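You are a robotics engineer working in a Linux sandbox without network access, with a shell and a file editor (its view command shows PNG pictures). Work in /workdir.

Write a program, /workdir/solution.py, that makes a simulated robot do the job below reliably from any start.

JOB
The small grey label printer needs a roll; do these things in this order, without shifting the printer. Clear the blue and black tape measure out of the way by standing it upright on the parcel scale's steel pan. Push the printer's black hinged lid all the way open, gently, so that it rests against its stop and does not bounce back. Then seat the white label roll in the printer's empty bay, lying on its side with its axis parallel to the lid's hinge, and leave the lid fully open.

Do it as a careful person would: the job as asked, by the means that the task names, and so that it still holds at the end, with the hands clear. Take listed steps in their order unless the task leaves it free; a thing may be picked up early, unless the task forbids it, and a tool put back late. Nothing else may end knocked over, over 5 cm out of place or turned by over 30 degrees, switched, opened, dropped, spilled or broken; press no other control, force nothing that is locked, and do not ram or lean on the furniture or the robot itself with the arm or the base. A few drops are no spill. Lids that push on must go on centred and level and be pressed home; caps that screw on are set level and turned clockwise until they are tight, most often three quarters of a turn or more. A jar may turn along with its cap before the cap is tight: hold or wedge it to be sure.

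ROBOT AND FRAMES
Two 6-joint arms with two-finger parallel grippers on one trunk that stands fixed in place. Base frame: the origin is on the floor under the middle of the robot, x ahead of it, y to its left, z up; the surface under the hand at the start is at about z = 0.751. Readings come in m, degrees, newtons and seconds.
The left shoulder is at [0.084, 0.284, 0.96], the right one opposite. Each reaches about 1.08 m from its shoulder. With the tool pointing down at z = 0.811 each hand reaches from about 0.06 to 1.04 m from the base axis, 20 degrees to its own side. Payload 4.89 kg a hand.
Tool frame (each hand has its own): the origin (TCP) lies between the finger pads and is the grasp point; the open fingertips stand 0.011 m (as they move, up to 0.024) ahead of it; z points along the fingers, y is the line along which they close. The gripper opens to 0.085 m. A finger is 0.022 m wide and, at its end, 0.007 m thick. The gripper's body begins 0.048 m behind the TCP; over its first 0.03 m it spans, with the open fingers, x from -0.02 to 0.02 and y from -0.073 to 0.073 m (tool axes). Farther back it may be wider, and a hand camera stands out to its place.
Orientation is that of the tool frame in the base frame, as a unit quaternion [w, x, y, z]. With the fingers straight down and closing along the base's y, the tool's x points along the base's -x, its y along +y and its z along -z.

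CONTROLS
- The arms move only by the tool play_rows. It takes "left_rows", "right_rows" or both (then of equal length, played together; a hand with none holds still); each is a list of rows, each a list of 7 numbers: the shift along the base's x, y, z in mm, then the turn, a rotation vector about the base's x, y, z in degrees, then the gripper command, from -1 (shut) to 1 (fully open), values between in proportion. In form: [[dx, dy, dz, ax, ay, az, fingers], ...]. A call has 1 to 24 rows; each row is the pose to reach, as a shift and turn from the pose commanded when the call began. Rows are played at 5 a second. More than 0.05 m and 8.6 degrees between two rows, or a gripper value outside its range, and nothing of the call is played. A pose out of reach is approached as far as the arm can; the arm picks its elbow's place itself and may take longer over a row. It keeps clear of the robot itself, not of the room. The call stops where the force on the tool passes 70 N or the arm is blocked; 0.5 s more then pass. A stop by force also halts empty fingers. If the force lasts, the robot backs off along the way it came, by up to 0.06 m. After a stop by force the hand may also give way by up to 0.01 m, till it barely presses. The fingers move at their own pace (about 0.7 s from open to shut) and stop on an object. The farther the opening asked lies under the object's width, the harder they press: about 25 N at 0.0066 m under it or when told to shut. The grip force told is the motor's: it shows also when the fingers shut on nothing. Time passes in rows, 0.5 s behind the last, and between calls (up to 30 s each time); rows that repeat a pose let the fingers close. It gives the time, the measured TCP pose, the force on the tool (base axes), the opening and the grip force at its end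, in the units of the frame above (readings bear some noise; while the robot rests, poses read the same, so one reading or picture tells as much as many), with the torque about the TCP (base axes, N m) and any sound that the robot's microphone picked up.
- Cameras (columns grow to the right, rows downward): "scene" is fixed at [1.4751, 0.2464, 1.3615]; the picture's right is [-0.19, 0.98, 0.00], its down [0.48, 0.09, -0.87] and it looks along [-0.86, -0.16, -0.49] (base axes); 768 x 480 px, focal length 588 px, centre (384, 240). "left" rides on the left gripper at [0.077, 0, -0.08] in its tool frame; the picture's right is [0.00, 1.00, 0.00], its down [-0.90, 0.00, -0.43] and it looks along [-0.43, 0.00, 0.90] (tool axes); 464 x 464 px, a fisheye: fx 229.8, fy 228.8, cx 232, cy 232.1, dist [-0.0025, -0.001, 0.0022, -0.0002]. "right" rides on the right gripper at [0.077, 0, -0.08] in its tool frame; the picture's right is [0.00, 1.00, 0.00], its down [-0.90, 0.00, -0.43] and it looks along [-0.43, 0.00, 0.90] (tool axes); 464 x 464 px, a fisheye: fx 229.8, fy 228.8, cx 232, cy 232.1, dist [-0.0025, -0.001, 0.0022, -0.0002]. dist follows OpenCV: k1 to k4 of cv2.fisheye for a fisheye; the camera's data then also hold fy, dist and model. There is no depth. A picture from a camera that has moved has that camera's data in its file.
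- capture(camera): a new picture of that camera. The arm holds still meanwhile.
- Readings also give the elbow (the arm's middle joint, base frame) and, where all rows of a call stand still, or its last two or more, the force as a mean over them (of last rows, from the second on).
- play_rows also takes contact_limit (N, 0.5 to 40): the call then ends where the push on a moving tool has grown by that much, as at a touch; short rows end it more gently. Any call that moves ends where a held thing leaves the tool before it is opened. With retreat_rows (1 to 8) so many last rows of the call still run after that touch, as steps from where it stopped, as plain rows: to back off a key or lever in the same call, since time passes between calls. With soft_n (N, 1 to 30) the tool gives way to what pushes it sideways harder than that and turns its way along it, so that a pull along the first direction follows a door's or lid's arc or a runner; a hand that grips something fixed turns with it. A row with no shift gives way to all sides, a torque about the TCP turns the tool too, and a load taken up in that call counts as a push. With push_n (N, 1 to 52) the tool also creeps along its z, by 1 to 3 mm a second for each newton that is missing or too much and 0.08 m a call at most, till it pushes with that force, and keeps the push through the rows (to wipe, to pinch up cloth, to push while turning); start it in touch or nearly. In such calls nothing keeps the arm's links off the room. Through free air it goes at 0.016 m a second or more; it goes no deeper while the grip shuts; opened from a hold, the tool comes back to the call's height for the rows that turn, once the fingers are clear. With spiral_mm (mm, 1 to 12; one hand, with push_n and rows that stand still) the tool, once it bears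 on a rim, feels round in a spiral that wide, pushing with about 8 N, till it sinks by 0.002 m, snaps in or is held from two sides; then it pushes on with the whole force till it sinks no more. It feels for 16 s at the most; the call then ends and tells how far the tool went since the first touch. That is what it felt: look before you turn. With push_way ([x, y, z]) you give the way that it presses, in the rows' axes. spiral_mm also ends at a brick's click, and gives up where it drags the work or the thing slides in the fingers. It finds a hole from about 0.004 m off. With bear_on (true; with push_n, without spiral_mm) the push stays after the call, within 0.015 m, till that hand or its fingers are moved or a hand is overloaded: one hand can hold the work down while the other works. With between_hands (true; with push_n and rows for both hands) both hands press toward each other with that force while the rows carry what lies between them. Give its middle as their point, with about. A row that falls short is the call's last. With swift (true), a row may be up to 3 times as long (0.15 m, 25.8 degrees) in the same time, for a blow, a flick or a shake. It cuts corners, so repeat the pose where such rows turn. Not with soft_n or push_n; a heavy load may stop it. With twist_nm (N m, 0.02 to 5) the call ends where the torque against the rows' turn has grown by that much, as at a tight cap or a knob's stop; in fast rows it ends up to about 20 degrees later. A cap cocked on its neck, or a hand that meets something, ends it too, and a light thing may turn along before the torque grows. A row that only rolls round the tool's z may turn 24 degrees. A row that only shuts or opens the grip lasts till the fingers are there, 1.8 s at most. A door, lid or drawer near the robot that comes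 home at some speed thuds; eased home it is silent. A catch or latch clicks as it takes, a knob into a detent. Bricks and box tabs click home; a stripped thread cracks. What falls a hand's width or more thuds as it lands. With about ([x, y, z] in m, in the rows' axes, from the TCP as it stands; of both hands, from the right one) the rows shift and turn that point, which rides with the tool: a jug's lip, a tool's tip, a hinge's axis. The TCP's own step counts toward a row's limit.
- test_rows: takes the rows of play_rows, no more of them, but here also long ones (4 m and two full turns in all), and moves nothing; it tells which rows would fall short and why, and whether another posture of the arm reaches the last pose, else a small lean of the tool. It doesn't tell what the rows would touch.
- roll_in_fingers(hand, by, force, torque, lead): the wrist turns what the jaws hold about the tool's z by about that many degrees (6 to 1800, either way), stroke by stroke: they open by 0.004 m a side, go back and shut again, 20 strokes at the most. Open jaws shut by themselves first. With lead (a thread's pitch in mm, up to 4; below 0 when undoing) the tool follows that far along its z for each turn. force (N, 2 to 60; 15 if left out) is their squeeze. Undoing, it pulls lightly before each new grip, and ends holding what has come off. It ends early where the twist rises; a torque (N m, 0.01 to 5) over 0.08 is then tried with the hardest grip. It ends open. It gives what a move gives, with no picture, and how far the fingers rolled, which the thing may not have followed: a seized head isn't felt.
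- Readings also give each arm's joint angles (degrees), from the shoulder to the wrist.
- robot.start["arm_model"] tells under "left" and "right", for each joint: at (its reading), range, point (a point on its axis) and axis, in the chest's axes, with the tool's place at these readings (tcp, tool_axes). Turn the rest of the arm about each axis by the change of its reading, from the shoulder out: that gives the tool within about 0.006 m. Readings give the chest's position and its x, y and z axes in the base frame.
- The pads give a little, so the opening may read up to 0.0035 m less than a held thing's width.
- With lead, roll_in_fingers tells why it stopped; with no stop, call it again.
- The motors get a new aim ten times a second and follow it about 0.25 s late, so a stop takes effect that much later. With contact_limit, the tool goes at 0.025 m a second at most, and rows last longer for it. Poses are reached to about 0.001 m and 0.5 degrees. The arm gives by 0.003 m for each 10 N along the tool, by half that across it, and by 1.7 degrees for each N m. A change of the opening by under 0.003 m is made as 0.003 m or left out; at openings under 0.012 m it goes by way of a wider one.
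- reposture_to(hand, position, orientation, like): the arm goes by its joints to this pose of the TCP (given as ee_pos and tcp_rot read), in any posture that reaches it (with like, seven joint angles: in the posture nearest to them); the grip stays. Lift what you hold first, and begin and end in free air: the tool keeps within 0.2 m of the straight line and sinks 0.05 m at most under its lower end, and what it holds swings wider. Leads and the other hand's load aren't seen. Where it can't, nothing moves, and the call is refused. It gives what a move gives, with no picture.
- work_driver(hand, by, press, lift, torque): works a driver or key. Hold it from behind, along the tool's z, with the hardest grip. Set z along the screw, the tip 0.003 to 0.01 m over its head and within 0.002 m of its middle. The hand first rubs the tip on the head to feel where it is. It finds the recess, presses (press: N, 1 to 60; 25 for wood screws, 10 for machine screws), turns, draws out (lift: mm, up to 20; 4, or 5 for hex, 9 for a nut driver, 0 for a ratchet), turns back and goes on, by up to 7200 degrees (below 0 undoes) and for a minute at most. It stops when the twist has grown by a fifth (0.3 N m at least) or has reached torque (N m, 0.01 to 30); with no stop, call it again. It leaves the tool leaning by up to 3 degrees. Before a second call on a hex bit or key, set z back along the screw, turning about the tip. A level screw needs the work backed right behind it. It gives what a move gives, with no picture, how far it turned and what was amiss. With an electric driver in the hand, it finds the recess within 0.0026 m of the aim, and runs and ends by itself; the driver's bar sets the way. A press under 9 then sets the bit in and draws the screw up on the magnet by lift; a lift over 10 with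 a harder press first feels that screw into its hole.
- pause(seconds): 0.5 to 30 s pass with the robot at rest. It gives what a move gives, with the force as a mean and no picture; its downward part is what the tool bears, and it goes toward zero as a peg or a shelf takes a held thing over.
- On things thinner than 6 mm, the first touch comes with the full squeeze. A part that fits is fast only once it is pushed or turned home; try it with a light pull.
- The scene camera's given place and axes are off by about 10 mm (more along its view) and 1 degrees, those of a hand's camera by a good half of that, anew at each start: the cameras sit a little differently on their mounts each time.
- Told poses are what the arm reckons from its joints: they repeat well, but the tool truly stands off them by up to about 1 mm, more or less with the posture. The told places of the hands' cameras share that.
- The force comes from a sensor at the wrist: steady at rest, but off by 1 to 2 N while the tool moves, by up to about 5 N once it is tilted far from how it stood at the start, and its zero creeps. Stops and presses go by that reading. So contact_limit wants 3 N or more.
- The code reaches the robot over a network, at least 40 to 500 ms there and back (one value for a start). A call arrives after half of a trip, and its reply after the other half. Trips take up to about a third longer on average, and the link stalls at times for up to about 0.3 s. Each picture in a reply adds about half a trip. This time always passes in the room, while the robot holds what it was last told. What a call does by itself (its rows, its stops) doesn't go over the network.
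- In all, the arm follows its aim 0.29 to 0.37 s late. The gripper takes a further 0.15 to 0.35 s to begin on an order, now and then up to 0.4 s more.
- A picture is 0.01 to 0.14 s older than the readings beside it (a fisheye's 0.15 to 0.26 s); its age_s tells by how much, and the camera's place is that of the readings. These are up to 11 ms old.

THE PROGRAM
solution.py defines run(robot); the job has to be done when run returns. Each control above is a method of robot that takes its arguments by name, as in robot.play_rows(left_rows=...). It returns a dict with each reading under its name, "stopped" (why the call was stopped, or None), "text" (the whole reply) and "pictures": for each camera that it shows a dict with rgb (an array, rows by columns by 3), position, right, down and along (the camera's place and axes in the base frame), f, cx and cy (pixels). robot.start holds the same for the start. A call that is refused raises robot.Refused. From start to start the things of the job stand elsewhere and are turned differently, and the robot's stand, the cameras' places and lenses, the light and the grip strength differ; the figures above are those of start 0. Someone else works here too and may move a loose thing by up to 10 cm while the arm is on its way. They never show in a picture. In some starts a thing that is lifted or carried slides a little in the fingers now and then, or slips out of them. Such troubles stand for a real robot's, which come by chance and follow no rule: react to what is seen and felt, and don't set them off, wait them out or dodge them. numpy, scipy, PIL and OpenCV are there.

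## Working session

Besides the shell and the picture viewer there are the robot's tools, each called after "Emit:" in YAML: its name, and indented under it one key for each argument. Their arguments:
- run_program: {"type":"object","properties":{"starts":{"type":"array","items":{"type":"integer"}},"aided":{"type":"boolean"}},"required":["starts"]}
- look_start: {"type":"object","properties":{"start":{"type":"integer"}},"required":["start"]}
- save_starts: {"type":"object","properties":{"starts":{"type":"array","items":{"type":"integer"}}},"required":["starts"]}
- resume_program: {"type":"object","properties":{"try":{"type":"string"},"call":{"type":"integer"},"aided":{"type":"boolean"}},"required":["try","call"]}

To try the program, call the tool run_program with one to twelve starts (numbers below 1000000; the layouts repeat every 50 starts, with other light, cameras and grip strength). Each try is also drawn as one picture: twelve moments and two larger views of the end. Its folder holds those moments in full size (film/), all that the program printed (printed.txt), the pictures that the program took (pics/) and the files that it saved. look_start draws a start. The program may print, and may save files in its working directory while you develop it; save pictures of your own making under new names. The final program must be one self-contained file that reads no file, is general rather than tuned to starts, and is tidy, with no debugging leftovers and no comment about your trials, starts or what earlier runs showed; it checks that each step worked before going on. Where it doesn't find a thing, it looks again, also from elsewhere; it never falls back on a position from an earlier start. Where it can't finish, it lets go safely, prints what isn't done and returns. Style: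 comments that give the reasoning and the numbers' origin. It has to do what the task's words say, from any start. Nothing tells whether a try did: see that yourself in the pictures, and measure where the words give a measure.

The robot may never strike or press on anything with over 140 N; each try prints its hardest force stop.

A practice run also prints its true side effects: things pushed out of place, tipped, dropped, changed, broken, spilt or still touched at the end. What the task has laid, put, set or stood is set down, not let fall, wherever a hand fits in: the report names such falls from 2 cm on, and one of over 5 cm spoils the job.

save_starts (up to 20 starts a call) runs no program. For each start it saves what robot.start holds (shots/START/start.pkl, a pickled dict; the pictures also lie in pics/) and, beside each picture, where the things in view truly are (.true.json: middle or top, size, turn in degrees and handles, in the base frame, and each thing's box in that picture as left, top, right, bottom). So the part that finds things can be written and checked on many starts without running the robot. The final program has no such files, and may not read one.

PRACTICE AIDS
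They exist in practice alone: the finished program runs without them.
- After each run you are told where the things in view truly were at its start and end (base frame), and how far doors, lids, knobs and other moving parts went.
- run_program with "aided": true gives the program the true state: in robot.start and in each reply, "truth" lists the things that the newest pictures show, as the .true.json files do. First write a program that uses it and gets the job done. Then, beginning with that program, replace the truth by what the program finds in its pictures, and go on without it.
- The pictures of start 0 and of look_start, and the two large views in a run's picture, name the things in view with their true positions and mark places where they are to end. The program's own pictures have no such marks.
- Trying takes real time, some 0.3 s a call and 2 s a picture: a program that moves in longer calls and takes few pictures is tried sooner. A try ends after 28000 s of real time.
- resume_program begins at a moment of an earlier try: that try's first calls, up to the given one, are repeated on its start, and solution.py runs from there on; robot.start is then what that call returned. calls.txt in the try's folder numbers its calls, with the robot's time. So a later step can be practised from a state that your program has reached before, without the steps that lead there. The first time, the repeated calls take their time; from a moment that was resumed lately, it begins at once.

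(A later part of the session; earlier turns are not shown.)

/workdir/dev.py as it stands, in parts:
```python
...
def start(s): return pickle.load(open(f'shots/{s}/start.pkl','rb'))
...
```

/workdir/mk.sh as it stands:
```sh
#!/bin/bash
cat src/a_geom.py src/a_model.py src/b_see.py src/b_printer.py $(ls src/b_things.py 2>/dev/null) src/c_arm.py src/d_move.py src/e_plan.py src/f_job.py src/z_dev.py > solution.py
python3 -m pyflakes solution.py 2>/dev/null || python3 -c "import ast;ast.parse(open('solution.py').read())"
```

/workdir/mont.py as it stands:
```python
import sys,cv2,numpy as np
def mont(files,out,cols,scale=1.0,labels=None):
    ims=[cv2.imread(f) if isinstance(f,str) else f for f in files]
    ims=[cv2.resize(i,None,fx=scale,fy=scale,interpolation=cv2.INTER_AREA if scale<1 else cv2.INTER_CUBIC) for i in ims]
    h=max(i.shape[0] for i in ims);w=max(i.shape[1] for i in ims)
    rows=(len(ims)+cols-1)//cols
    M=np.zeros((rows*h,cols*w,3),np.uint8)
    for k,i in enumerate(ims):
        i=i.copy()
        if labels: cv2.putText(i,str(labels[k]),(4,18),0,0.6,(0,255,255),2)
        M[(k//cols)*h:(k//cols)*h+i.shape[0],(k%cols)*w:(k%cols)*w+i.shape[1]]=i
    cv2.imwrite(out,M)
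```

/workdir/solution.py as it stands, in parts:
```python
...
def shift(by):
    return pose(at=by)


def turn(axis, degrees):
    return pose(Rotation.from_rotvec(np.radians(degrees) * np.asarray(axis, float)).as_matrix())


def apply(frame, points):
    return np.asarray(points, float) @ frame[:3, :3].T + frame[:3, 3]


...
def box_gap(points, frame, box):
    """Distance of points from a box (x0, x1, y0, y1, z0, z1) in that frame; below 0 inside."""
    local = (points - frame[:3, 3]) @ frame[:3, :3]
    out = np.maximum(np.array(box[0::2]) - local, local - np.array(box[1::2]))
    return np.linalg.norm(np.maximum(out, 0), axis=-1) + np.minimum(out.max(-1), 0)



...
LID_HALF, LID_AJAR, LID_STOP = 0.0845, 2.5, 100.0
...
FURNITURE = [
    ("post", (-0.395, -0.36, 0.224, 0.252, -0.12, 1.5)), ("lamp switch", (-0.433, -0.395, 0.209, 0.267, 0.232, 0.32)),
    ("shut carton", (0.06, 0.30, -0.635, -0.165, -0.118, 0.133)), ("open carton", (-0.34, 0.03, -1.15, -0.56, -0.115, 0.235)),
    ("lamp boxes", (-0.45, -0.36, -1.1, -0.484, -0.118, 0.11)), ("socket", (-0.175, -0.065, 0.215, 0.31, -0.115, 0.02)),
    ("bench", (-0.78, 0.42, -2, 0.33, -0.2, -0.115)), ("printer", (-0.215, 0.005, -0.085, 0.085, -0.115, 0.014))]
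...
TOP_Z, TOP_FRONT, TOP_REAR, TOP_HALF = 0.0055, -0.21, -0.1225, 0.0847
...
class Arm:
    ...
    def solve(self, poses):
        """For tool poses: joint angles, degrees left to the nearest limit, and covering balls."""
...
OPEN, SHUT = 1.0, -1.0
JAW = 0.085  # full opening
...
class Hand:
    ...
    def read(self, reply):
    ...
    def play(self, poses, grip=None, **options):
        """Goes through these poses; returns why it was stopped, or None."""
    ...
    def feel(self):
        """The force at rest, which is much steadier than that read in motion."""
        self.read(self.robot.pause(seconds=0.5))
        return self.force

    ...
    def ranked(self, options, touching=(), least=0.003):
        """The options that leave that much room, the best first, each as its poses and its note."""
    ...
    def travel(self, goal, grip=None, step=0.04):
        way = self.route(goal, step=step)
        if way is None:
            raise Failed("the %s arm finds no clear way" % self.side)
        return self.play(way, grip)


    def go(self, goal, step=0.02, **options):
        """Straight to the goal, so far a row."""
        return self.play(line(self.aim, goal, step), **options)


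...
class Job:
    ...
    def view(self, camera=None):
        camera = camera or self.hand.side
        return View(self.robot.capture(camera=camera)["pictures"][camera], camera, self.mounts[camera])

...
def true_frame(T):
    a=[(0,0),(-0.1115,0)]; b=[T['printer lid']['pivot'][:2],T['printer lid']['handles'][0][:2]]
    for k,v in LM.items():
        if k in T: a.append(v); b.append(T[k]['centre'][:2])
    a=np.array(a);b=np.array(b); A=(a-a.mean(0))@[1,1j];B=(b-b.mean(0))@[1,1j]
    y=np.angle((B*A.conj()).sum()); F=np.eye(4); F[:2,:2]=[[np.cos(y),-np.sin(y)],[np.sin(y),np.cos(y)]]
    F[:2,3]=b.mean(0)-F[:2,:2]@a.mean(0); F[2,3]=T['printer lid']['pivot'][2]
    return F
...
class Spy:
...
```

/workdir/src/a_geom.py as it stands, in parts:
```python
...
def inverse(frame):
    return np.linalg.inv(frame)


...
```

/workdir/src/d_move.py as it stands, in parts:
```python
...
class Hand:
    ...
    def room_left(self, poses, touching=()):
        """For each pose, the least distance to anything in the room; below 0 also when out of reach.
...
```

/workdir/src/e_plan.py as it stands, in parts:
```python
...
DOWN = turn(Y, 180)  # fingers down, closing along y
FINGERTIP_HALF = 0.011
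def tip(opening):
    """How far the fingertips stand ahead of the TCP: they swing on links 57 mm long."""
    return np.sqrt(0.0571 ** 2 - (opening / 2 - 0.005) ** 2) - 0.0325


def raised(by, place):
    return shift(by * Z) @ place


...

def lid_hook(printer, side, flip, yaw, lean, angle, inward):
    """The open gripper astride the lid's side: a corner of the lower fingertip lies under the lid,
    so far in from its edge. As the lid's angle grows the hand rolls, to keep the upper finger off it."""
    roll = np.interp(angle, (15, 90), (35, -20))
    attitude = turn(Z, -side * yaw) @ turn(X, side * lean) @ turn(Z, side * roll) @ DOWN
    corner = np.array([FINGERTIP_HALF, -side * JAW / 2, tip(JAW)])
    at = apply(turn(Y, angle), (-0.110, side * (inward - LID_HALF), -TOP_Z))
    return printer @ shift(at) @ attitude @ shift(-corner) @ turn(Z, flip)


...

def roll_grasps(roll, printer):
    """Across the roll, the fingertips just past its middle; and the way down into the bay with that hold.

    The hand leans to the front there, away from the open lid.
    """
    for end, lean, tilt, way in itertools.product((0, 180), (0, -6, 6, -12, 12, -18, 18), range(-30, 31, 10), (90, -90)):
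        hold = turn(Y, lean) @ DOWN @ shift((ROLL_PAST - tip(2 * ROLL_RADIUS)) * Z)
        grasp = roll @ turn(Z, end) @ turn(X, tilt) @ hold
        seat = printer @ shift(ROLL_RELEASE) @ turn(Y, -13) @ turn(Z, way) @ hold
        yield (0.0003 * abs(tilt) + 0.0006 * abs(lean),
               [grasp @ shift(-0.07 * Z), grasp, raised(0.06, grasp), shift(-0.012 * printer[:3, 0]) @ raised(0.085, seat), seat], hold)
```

```bash
cd /workdir && python3 - <<'E'
s=open('src/e_plan.py').read()
a=s.index('def lid_hook'); b=s.index('def roll_grasps')
s=s[:a]+'''def lid_hook(printer, side, flip, yaws, lean, angle, inward):
    """The open gripper astride the lid's side, a corner of the lower fingertip under the lid and so
    far in from its edge. As the lid rises the hand swings round to its front, and rolls to lay the
    finger flat against the lid and to keep the upper finger off it."""
    yaw, roll = np.interp(angle, (45, 90), yaws), np.interp(angle, (10, 40, 90), (35, 0, -20))
    attitude = turn(Z, -side * yaw) @ turn(X, side * lean) @ turn(Z, side * roll) @ DOWN
    corner = np.array([FINGERTIP_HALF, -side * JAW / 2, tip(JAW)])
    at = apply(turn(Y, angle), (-0.110, side * (inward - LID_HALF), -TOP_Z))
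    return printer @ shift(at) @ attitude @ shift(-corner) @ turn(Z, flip)


def lid_sweeps(printer):
    """From either side; the more squarely from the side, the deeper the corner gets into the gap."""
    for side, flip, yaw, end_yaw, lean in itertools.product((1, -1), (0, 180), range(45, 71, 5), (65, 75, 85), (45, 52)):
        hook = functools.partial(lid_hook, printer, side, flip, (yaw, end_yaw), lean)
        poses = [raised(0.035, hook(0, -0.012)), hook(0, 0), hook(50, 0.005), hook(103, 0.012), hook(95, 0.012) @ shift(-0.05 * Z)]
        yield 0.0005 * (yaw - lean) + 0.0002 * abs(end_yaw - 75), poses, hook


'''+s[b:]
open('src/e_plan.py','w').write(s)
E
cat > src/y1.py <<'E'
def run(robot):
    spy=Spy(robot); job=spy.job=Job(spy); h=job.hand; room=job.room
    job.view(); job.view('scene'); spy.T.pop('tape measure',0); spy.T.pop('bench lamp switch',0)
    F=room.printer=spy.F=true_frame(spy.T); spy.p0=np.array(spy.T['printer lid']['pivot'])
    def st(): t=spy.T['printer lid']; return '%.1f %s F%s'%(t['now'],((t['pivot']-spy.p0)*1000).round(0),((h.force-f0)@F[:3,:3]).round(1))
    (above,*_),hook=h.ranked(lid_sweeps(F),('printer',))[0]; print(hook.args[1:])
    h.travel(above,OPEN); a=1.3
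    h.go(hook(a,-0.012)); h.go(hook(a,-0.004)); h.go(hook(a,0.006),0.0005,contact_limit=3)
    d=(h.pose-hook(a,0))[:3,3]@F[:3,1]; f0=h.feel(); print(d)
    U=lambda a: hook(a,d+np.interp(a,(3,35,70),(0,0.0005,0.010)))
    for a0,a1 in ((2,10),(10,20),(20,30),(30,40),(40,50),(50,60),(60,75),(75,95)):
        r=h.play([U(a) for a in np.arange(a0,a1+.1,2)],contact_limit=6); print('   arc',a1,r,st())
        if a1 in(40,50,60): h.play([U(a1-2),U(a1-4)]+[U(a1-4)]*5); print('      back 4',st()); h.play([U(a1-2),U(a1)])
    for a in np.arange(95.4,103,0.4):
        h.play([U(a)]*3); 
        if a>97: print('%.1f'%a,st())
        if (h.force-f0)@F[:3,0]<-4: break
    h.go(U(95),0.002); h.go(h.aim@shift(-0.05*Z))
    F0=np.array(F35)
    P=lambda v: F0@shift((-0.14,v,0.06))@turn(Y,-20)@DOWN
    def gap(p): q,sp,c,rad=h.arm.solve(p); return (box_gap(c[0],F0,FURNITURE[0][1])-rad).min(),(box_gap(c[0],F0,FURNITURE[1][1])-rad).min()
    v=0
    while gap(P(v))[0]>0.006: v+=0.002
    h.travel(P(0)); h.go(P(v))
    for k in range(16):
        h.play([P(v)]*4); e=(h.pose-h.aim)[:3,3]@F0[:3,:3]; print(np.round(gap(P(v)),4),(e*1000).round(1),end=' | '); v+=0.002
        if k==0: e0=e
        if np.linalg.norm(e-e0)>0.0008: break
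    h.go(P(0))
E
./mk.sh; python3 -c "import dev; print('F35=',dev.true_frame(35).tolist())" >> solution.py; cat src/y1.py >> solution.py
```

```text
(no output)
```

Emit:
resume_program:
  try: "018_start35"
  call: 38
  aided: true

```text
start 35: the program crashed; ended at 84 s after 2 calls; force stops 0; side effects: printer lid was not taken as far as it goes; picture: runs/020_start35/film.png
truly, at the start (base frame, m): tape measure middle [0.951, 0.116, 0.909], turned -96.0 degrees; scale platter top [0.861, -0.206, 0.813], turned -96.0 degrees; printer lid middle [0.949, 0.116, 0.87], turned to -0.0 degrees (shut 0.0, open 100.0); label roll middle [0.368, 0.038, 0.792], turned 78.0 degrees; bench lamp switch middle [0.604, 0.392, 1.145], turned to 8.0 degrees (shut -8.0, open 8.0); daylight lamp box middle [0.549, -0.384, 0.865], turned -96.0 degrees; short carton flap middle [0.793, -0.466, 1.049], turned to 120.0 degrees (shut 0.0, open 120.0); cleaning rag middle [0.467, 0.29, 0.753], its own corners [[0.333, 0.351, 0.753], [0.334, 0.348, 0.754], [0.593, 0.355, 0.754], [0.594, 0.357, 0.753]], 52% lying open; tare button middle [0.691, -0.25, 0.8], slid to -0.0 (shut 0.0, open 0.003); daylight lamp box middle [0.533, -0.518, 0.865], turned -91.0 degrees; scale switch middle [0.684, -0.315, 0.8], turned to 8.0 degrees (shut -8.0, open 8.0); print button middle [0.841, 0.173, 0.879], slid to -0.0 (shut 0.0, open 0.003)
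truly, at the end (base frame, m): tape measure middle [0.821, -0.111, 0.846], turned 164.0 degrees; scale platter top [0.861, -0.206, 0.813], turned -96.0 degrees; printer lid middle [0.948, 0.115, 0.873], turned to 2.6 degrees (shut 0.0, open 100.0); label roll middle [0.368, 0.038, 0.792], turned 78.0 degrees; printer switch middle [0.83, 0.084, 0.879], turned to -8.0 degrees (shut -8.0, open 8.0); print button middle [0.841, 0.173, 0.879], slid to -0.0 (shut 0.0, open 0.003); label printer middle [0.867, 0.124, 0.815], turned -97.0 degrees; label printer plug middle [0.917, 0.359, 0.825], turned -6.0 degrees; long carton flap middle [0.617, -0.713, 1.054], turned to 120.0 degrees (shut 0.0, open 120.0); parcel scale middle [0.831, -0.203, 0.784], turned -96.0 degrees; daylight lamp box middle [0.533, -0.518, 0.865], turned -91.0 degrees; daylight lamp box middle [0.549, -0.384, 0.865], turned -96.0 degrees; daylight lamp box middle [0.521, -0.652, 0.865], turned -100.0 degrees; short carton flap middle [0.793, -0.466, 1.049], turned to 120.0 degrees (shut 0.0, open 120.0)
truly, parts that move: printer lid turns from 0 (shut) to 100 (open) degrees: -0 at the start, -0 to 2.6 on the way, 2.6 at the end; bench lamp switch turns from -8 (shut) to 8 (open) degrees: 8 at the start, 8 to 8 on the way, 8 at the end; short carton flap turns from 0 (shut) to 120 (open) degrees: 120 at the start, 120 to 120 on the way, 120 at the end; tare button slides from 0 (shut) to 3 (open) mm: -0 at the start, -0 to -0 on the way, -0 at the end; scale switch turns from -8 (shut) to 8 (open) degrees: 8 at the start, 8 to 8 on the way, 8 at the end; print button slides from 0 (shut) to 3 (open) mm: -0 at the start, -0 to -0 on the way, -0 at the end; printer switch turns from -8 (shut) to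 8 (open) degrees: -8 at the start, -8 to -8 on the way, -8 at the end; long carton flap turns from 0 (shut) to 120 (open) degrees: 120 at the start, 120 to 120 on the way, 120 at the end
Traceback (most recent call last):
  File "solution.py", line 864, in run
    (above,*_),hook=h.ranked(lid_sweeps(F),('printer',))[0]; print(hook.args[1:])
                    ~~~~~~~~~~~~~~~~~~~~~~~~~~~~~~~~~~~~^^^
IndexError: list index out of range
```

```bash
cd /workdir && cat > off.py <<'E'
import dev,time,glob,pickle
exec(''.join(open('src/%s.py'%n).read() for n in ['a_geom','a_model','b_see','b_printer']+(['b_things'] if glob.glob('src/b_things.py') else [])+['c_arm','d_move','e_plan','f_job']))
class Rb: pass
def mock(s):
    r=Rb(); r.start=dev.start(s); j=Job(r); F=j.room.printer=j.room.bench=dev.true_frame(s)
    h=j.hand=j.hands[s in(13,19)]; h.other.pose=shift((0.42,0.5*np.sign(h.other.arm.base[1]),1.24))@DOWN
    return j,h,F
E
cat > t14.py <<'E'
exec(open('off.py').read())
for s in (0,4,5,13,29,35):
    j,h,F=mock(s); print(s,len(h.ranked(lid_sweeps(F),('printer',))))
    side=-1 if s==13 else 1
    for fl,y,lean in ((0,(60,75),45),(180,(60,75),45),(0,(60,85),45),(0,(60,95),45),(0,(60,95),35),(0,(60,95),55)):
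        P=[lid_hook(F,side,fl,y,lean,a,0.01) for a in (0,45,100,103)]; q=h.arm.solve(P)[0]
        print('  ',fl,y,lean,'bend',q[:,2].round(0),'j6',q[:,5].round(0),(h.room_left(P,('printer',))*1000).round(0))
E
python3 t14.py
```

```text
0 51
   0 (60, 75) 45 bend [78. 64. 42. 40.] j6 [-16. -53. -87. -87.] [24. 67. 62. 62.]
   180 (60, 75) 45 bend [78. 64. 42. 40.] j6 [164. 127.  93.  93.] [14. 67. 62. 62.]
   0 (60, 85) 45 bend [78. 64. 48. 46.] j6 [-16. -53. -96. -96.] [24. 67. 54. 54.]
   0 (60, 95) 45 bend [78. 64. 52. 50.] j6 [ -16.  -53. -104. -105.] [24. 67. 48. 47.]
   0 (60, 95) 35 bend [74. 58. 40. 38.] j6 [ -14.  -50. -104. -104.] [37. 82. 41. 41.]
   0 (60, 95) 55 bend [81. 67. 60. 58.] j6 [ -20.  -56. -105. -105.] [12. 53. 55. 53.]
4 8
   0 (60, 75) 45 bend [57. 36.  0.  0.] j6 [-10. -47. -83. -83.] [ 24.  60. -12. -12.]
   180 (60, 75) 45 bend [57. 36.  0.  0.] j6 [170. 133.  97.  97.] [  3.  60. -12. -12.]
   0 (60, 85) 45 bend [57. 36.  0.  0.] j6 [-10. -47. -92. -92.] [ 24.  60. -12. -12.]
   0 (60, 95) 45 bend [57. 36. 14.  7.] j6 [ -10.  -47. -100. -100.] [24. 60. 16.  1.]
   0 (60, 95) 35 bend [53. 26.  0.  0.] j6 [ -9. -45. -99. -99.] [ 37.  40. -12. -12.]
   0 (60, 95) 55 bend [60. 42. 32. 29.] j6 [ -14.  -51. -102. -102.] [12. 46. 22. 20.]
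5 0
   0 (60, 75) 45 bend [57. 36.  0.  0.] j6 [-16. -52. -86. -87.] [ 24.  61. -12. -12.]
   180 (60, 75) 45 bend [57. 36.  0.  0.] j6 [164. 128.  94.  93.] [ 14.  61. -12. -12.]
   0 (60, 85) 45 bend [57. 36.  0.  0.] j6 [-16. -52. -95. -96.] [ 24.  61. -12. -12.]
   0 (60, 95) 45 bend [57. 36.  2.  0.] j6 [ -16.  -52. -104. -104.] [ 24.  61.  -8. -12.]
   0 (60, 95) 35 bend [52. 25.  0.  0.] j6 [ -14.  -50. -103. -103.] [ 37.  39. -12. -12.]
   0 (60, 95) 55 bend [60. 42. 29. 26.] j6 [ -20.  -56. -105. -105.] [12. 53. 45. 39.]
13 42
   0 (60, 75) 45 bend [83. 87. 88. 89.] j6 [-175.  149.  120.  121.] [-8. 44. 57. 56.]
   180 (60, 75) 45 bend [83. 87. 88. 89.] j6 [  5. -31. -60. -59.] [41. 50. 57. 56.]
   0 (60, 85) 45 bend [83. 87. 81. 82.] j6 [-175.  149.  111.  111.] [-8. 44. 66. 65.]
   0 (60, 95) 45 bend [83. 87. 75. 76.] j6 [-175.  149.  103.  103.] [-8. 44. 75. 75.]
   0 (60, 95) 35 bend [84. 88. 80. 81.] j6 [-168.  156.  109.  109.] [ 6. 30. 85. 84.]
   0 (60, 95) 55 bend [80. 85. 69. 70.] j6 [176. 140.  96.  96.] [-11.  35.  68.  68.]
29 0
   0 (60, 75) 45 bend [58. 38.  0.  0.] j6 [-19. -55. -88. -88.] [ 24.  63. -12. -12.]
   180 (60, 75) 45 bend [58. 38.  0.  0.] j6 [161. 125.  92.  92.] [ 19.  63. -12. -12.]
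   0 (60, 85) 45 bend [58. 38.  0.  0.] j6 [-19. -55. -97. -97.] [ 24.  63. -12. -12.]
   0 (60, 95) 45 bend [58. 38.  0.  0.] j6 [ -19.  -55. -106. -106.] [ 24.  63. -12. -12.]
   0 (60, 95) 35 bend [52. 27.  0.  0.] j6 [ -16.  -53. -105. -105.] [ 37.  41. -12. -12.]
   0 (60, 95) 55 bend [61. 44. 29. 25.] j6 [ -22.  -59. -106. -106.] [12. 56. 45. 39.]
35 0
   0 (60, 75) 45 bend [57. 37.  0.  0.] j6 [-19. -55. -89. -89.] [ 24.  61. -12. -12.]
   180 (60, 75) 45 bend [57. 37.  0.  0.] j6 [161. 125.  91.  91.] [ 20.  61. -12. -12.]
   0 (60, 85) 45 bend [57. 37.  0.  0.] j6 [-19. -55. -98. -98.] [ 24.  61. -12. -12.]
   0 (60, 95) 45 bend [57. 37.  0.  0.] j6 [ -19.  -55. -106. -106.] [ 24.  61. -12. -12.]
   0 (60, 95) 35 bend [52. 25.  0.  0.] j6 [ -17.  -53. -106. -106.] [ 37.  38. -12. -12.]
   0 (60, 95) 55 bend [61. 43. 27. 23.] j6 [ -23.  -59. -107. -107.] [12. 57. 41. 35.]
```

```bash
cd /workdir && python3 - <<'E'
s=open('src/e_plan.py').read()
s=s.replace("def lid_hook(printer, side, flip, yaws, lean, angle, inward):","def lid_hook(printer, side, flip, low, high, angle, inward):")
s=s.replace("    yaw, roll = np.interp(angle, (45, 90), yaws), np.interp(angle, (10, 40, 90), (35, 0, -20))\n","    yaw, lean = (np.interp(angle, (45, 90), ends) for ends in zip(low, high))\n    roll = np.interp(angle, (10, 40, 90), (35, 0, -20))\n")
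s=s.replace("for side, flip, yaw, end_yaw, lean in itertools.product((1, -1), (0, 180), range(45, 71, 5), (65, 75, 85), (45, 52)):","for side, flip, yaw, high in itertools.product((1, -1), (0, 180), range(45, 71, 5), ((60, 45), (75, 50), (82, 58), (85, 66))):")
s=s.replace("flip, (yaw, end_yaw), lean)","flip, (yaw, 48), high)").replace("0.0005 * (yaw - lean) + 0.0002 * abs(end_yaw - 75)","0.0005 * yaw + 0.0002 * abs(high[0] - 75)")
open('src/e_plan.py','w').write(s)
E
cat > t14.py <<'E'
exec(open('off.py').read())
for s in range(40):
    j,h,F=mock(s); r=h.ranked(lid_sweeps(F),('printer',)); print(s,r[0][1].args[1:],(h.room_left(r[0][0],('printer',))*1000).round(0),end=' || ' if s%2==0 else '\n')
E
python3 t14.py; ./mk.sh; python3 -c "import dev; print('F35=',dev.true_frame(35).tolist())" >> solution.py; cat src/y1.py >> solution.py
```

```text
0 (1, 0, (45, 48), (75, 50)) [45. 22. 49. 64. 82.] || 1 (1, 0, (45, 48), (75, 50)) [46. 22. 50. 64. 85.]
2 (1, 0, (45, 48), (75, 50)) [44. 22. 48. 64. 81.] || 3 (1, 0, (45, 48), (75, 50)) [45. 22. 49. 64. 83.]
4 (1, 0, (45, 48), (82, 58)) [42. 22. 26. 22. 59.] || 5 (1, 0, (45, 48), (85, 66)) [45. 22. 33. 40. 85.]
6 (1, 0, (45, 48), (75, 50)) [46. 22. 50. 64. 84.] || 7 (1, 0, (45, 48), (75, 50)) [42. 22. 46. 58. 77.]
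8 (1, 0, (45, 48), (75, 50)) [43. 22. 47. 64. 79.] || 9 (1, 0, (45, 48), (75, 50)) [47. 22. 51. 64. 86.]
10 (1, 0, (45, 48), (82, 58)) [45. 22. 47. 54. 85.] || 11 (1, 0, (45, 48), (75, 50)) [43. 22. 47. 64. 79.]
12 (1, 0, (45, 48), (75, 50)) [48. 22. 52. 61. 87.] || 13 (-1, 180, (45, 48), (75, 50)) [38. 38. 38. 50. 54.]
14 (1, 0, (45, 48), (75, 50)) [42. 22. 45. 55. 76.] || 15 (1, 0, (45, 48), (75, 50)) [43. 22. 47. 64. 79.]
16 (1, 0, (45, 48), (75, 50)) [44. 22. 48. 64. 81.] || 17 (1, 0, (45, 48), (75, 50)) [44. 22. 47. 64. 80.]
18 (1, 0, (45, 48), (75, 50)) [44. 22. 48. 32. 69.] || 19 (-1, 180, (45, 48), (75, 50)) [37. 37. 37. 47. 50.]
20 (1, 0, (45, 48), (75, 50)) [43. 22. 47. 64. 79.] || 21 (1, 0, (45, 48), (75, 50)) [47. 22. 51. 64. 86.]
22 (1, 0, (45, 48), (75, 50)) [47. 22. 51. 64. 86.] || 23 (1, 0, (45, 48), (75, 50)) [45. 22. 49. 57. 82.]
24 (1, 0, (45, 48), (75, 50)) [43. 22. 46. 59. 77.] || 25 (1, 0, (45, 48), (75, 50)) [45. 22. 49. 47. 79.]
26 (1, 0, (45, 48), (75, 50)) [48. 22. 52. 64. 87.] || 27 (1, 0, (45, 48), (75, 50)) [42. 22. 46. 56. 73.]
28 (1, 0, (45, 48), (75, 50)) [44. 22. 47. 64. 80.] || 29 (1, 0, (45, 48), (85, 66)) [47. 22. 38. 41. 87.]
30 (1, 0, (45, 48), (75, 50)) [45. 22. 49. 45. 77.] || 31 (1, 0, (45, 48), (75, 50)) [42. 22. 46. 57. 75.]
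32 (1, 0, (45, 48), (75, 50)) [47. 22. 51. 53. 83.] || 33 (1, 0, (45, 48), (75, 50)) [47. 22. 51. 64. 85.]
34 (1, 0, (45, 48), (82, 58)) [43. 22. 46. 45. 75.] || 35 (1, 0, (45, 48), (85, 66)) [48. 22. 35. 38. 85.]
36 (1, 0, (45, 48), (75, 50)) [46. 22. 49. 64. 83.] || 37 (1, 0, (45, 48), (75, 50)) [44. 22. 48. 52. 80.]
38 (1, 0, (45, 48), (75, 50)) [46. 22. 50. 64. 84.] || 39 (1, 0, (45, 48), (75, 50)) [49. 22. 53. 64. 89.]
```

Emit:
resume_program:
  try: "018_start35"
  call: 38
  aided: true

```text
start 35: the program crashed; ended at 149 s after 40 calls; force stops 0; side effects: none; picture: runs/021_start35/film.png
truly, at the start (base frame, m): tape measure middle [0.951, 0.116, 0.909], turned -96.0 degrees; scale platter top [0.861, -0.206, 0.813], turned -96.0 degrees; printer lid middle [0.949, 0.116, 0.87], turned to -0.0 degrees (shut 0.0, open 100.0); label roll middle [0.368, 0.038, 0.792], turned 78.0 degrees; bench lamp switch middle [0.604, 0.392, 1.145], turned to 8.0 degrees (shut -8.0, open 8.0); daylight lamp box middle [0.549, -0.384, 0.865], turned -96.0 degrees; short carton flap middle [0.793, -0.466, 1.049], turned to 120.0 degrees (shut 0.0, open 120.0); cleaning rag middle [0.467, 0.29, 0.753], its own corners [[0.333, 0.351, 0.753], [0.334, 0.348, 0.754], [0.593, 0.355, 0.754], [0.594, 0.357, 0.753]], 52% lying open; tare button middle [0.691, -0.25, 0.8], slid to -0.0 (shut 0.0, open 0.003); daylight lamp box middle [0.533, -0.518, 0.865], turned -91.0 degrees; scale switch middle [0.684, -0.315, 0.8], turned to 8.0 degrees (shut -8.0, open 8.0); print button middle [0.841, 0.173, 0.879], slid to -0.0 (shut 0.0, open 0.003)
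truly, at the end (base frame, m): tape measure middle [0.821, -0.111, 0.846], turned 164.0 degrees; scale platter top [0.861, -0.206, 0.813], turned -96.0 degrees; printer lid middle [1.021, 0.106, 0.931], turned to 100.0 degrees (shut 0.0, open 100.0); label roll middle [0.368, 0.038, 0.792], turned 78.0 degrees; printer switch middle [0.83, 0.084, 0.879], turned to -8.0 degrees (shut -8.0, open 8.0); print button middle [0.841, 0.173, 0.879], slid to -0.0 (shut 0.0, open 0.003); label printer middle [0.867, 0.124, 0.815], turned -97.0 degrees; label printer plug middle [0.917, 0.359, 0.825], turned -6.0 degrees; long carton flap middle [0.617, -0.713, 1.054], turned to 120.0 degrees (shut 0.0, open 120.0); parcel scale middle [0.831, -0.203, 0.784], turned -96.0 degrees; daylight lamp box middle [0.533, -0.518, 0.865], turned -91.0 degrees; daylight lamp box middle [0.549, -0.384, 0.865], turned -96.0 degrees; daylight lamp box middle [0.521, -0.652, 0.865], turned -100.0 degrees; short carton flap middle [0.793, -0.466, 1.049], turned to 120.0 degrees (shut 0.0, open 120.0)
truly, parts that move: printer lid turns from 0 (shut) to 100 (open) degrees: -0 at the start, -0 to 100 on the way, 100 at the end; bench lamp switch turns from -8 (shut) to 8 (open) degrees: 8 at the start, 8 to 8 on the way, 8 at the end; short carton flap turns from 0 (shut) to 120 (open) degrees: 120 at the start, 120 to 120 on the way, 120 at the end; tare button slides from 0 (shut) to 3 (open) mm: -0 at the start, -0 to -0 on the way, -0 at the end; scale switch turns from -8 (shut) to 8 (open) degrees: 8 at the start, 8 to 8 on the way, 8 at the end; print button slides from 0 (shut) to 3 (open) mm: -0 at the start, -0 to -0 on the way, -0 at the end; printer switch turns from -8 (shut)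 to 8 (open) degrees: -8 at the start, -8 to -8 on the way, -8 at the end; long carton flap turns from 0 (shut) to 120 (open) degrees: 120 at the start, 120 to 120 on the way, 120 at the end
(1, 0, (45, 48), (85, 66))
0.002017606746560824
   arc 10 None 11.4 [0. 0. 0.] F[-0.4 -1.4  0.1]
   arc 20 None 20.5 [0. 0. 0.] F[-0.9 -0.3 -0.4]
   arc 30 None 30.3 [0. 0. 0.] F[-0.5 -0.5  0.8]
   arc 40 None 40.9 [0. 0. 0.] F[-0.1 -0.3  0.4]
      back 4 36.3 [0. 0. 0.] F[-0.  -0.5 -0.2]
   arc 50 None 51.4 [0. 0. 0.] F[-0.8 -0.1  0.3]
      back 4 47.3 [0. 0. 0.] F[-0.7 -0.4 -0.2]
   arc 60 None 61.4 [0. 0. 0.] F[-1.1  0.2  0.3]
      back 4 61.4 [0. 0. 0.] F[-0.6  0.1  0.6]
   arc 75 None 74.0 [0. 0. 0.] F[-1.7  0.1  1.6]
   arc 95 None 94.7 [0. 0. 0.] F[-2.6 -0.3  2.4]
97.0 96.9 [0. 0. 0.] F[-2.2 -0.2  1.8]
97.4 97.0 [0. 0. 0.] F[-2.4 -0.1  1.7]
97.8 97.5 [0. 0. 0.] F[-1.9 -0.   1.9]
98.2 98.0 [0. 0. 0.] F[-2.1 -0.5  2.2]
98.6 98.7 [0. 0. 0.] F[-1.9  0.1  2.1]
99.0 99.0 [0. 0. 0.] F[-2.6 -0.   2.2]
99.4 99.1 [0. 0. 0.] F[-2.2  0.2  2.1]
99.8 99.8 [0. 0. 0.] F[-2.2 -0.1  1.9]
100.2 100.0 [0. 0. 0.] F[-2.6  0.3  2.1]
100.6 100.0 [0. 0. 0.] F[-4.8  1.   1.8]
Traceback (most recent call last):
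  File "solution.py", line 885, in run
    h.play([P(v)]*4); e=(h.pose-h.aim)[:3,3]@F0[:3,:3]; print(np.round(gap(P(v)),4),(e*1000).round(1),end=' | '); v+=0.002
    ~~~~~~^^^^^^^^^^
  File "solution.py", line 414, in play
    reply = self.robot.play_rows(**{self.side + "_rows": np.round(rows, 3).tolist()}, **options)
  File "solution.py", line 835, in call
    r=getattr(s.r,name)(**k); s.n+=1; s.see(r)
Refused: row 1 steps farther than a row can; nothing moved
```

```bash
cd /workdir && cat > t14.py <<'E'
exec(open('off.py').read())
for s in (35,27):
    j,h,F0=mock(s)
    P=lambda v: F0@shift((-0.14,v,0.06))@turn(Y,-20)@DOWN
    def gap(p): q,sp,c,rad=h.arm.solve(p); g=box_gap(c[0],F0,FURNITURE[0][1])-rad; return g.min().round(3),g.argmin(),apply(inverse(F0),c[0][g.argmin()]).round(3),(box_gap(c[0],F0,FURNITURE[1][1])-rad).min().round(3)
    for v in np.arange(-0.02,0.1,0.02): print(s,v.round(2),gap(P(v)))
E
python3 t14.py; tail -8 runs/021_start35/calls.txt
```

```text
35 -0.02 (np.float64(0.053), np.int64(37), array([-0.411,  0.133,  0.291]), np.float64(0.033))
35 0.0 (np.float64(0.039), np.int64(38), array([-0.396,  0.146,  0.286]), np.float64(0.02))
35 0.02 (np.float64(0.024), np.int64(38), array([-0.4  ,  0.161,  0.287]), np.float64(0.005))
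35 0.04 (np.float64(0.009), np.int64(38), array([-0.403,  0.177,  0.288]), np.float64(-0.008))
35 0.06 (np.float64(-0.006), np.int64(39), array([-0.388,  0.191,  0.281]), np.float64(-0.023))
35 0.08 (np.float64(-0.022), np.int64(39), array([-0.391,  0.207,  0.282]), np.float64(-0.037))
27 -0.02 (np.float64(0.031), np.int64(36), array([-0.404,  0.154,  0.317]), np.float64(0.01))
27 0.0 (np.float64(0.018), np.int64(36), array([-0.409,  0.169,  0.318]), np.float64(-0.002))
27 0.02 (np.float64(0.005), np.int64(37), array([-0.396,  0.18 ,  0.31 ]), np.float64(-0.015))
27 0.04 (np.float64(-0.009), np.int64(37), array([-0.4  ,  0.195,  0.311]), np.float64(-0.028))
27 0.06 (np.float64(-0.022), np.int64(38), array([-0.387,  0.207,  0.302]), np.float64(-0.039))
27 0.08 (np.float64(-0.037), np.int64(38), array([-0.391,  0.222,  0.303]), np.float64(-0.047))
70 134.7 s play_rows
71 136.1 s play_rows
72 137.4 s play_rows
73 138.7 s play_rows
74 140.6 s play_rows
75 142.0 s play_rows
76 147.2 s play_rows
77 149.2 s play_rows
```

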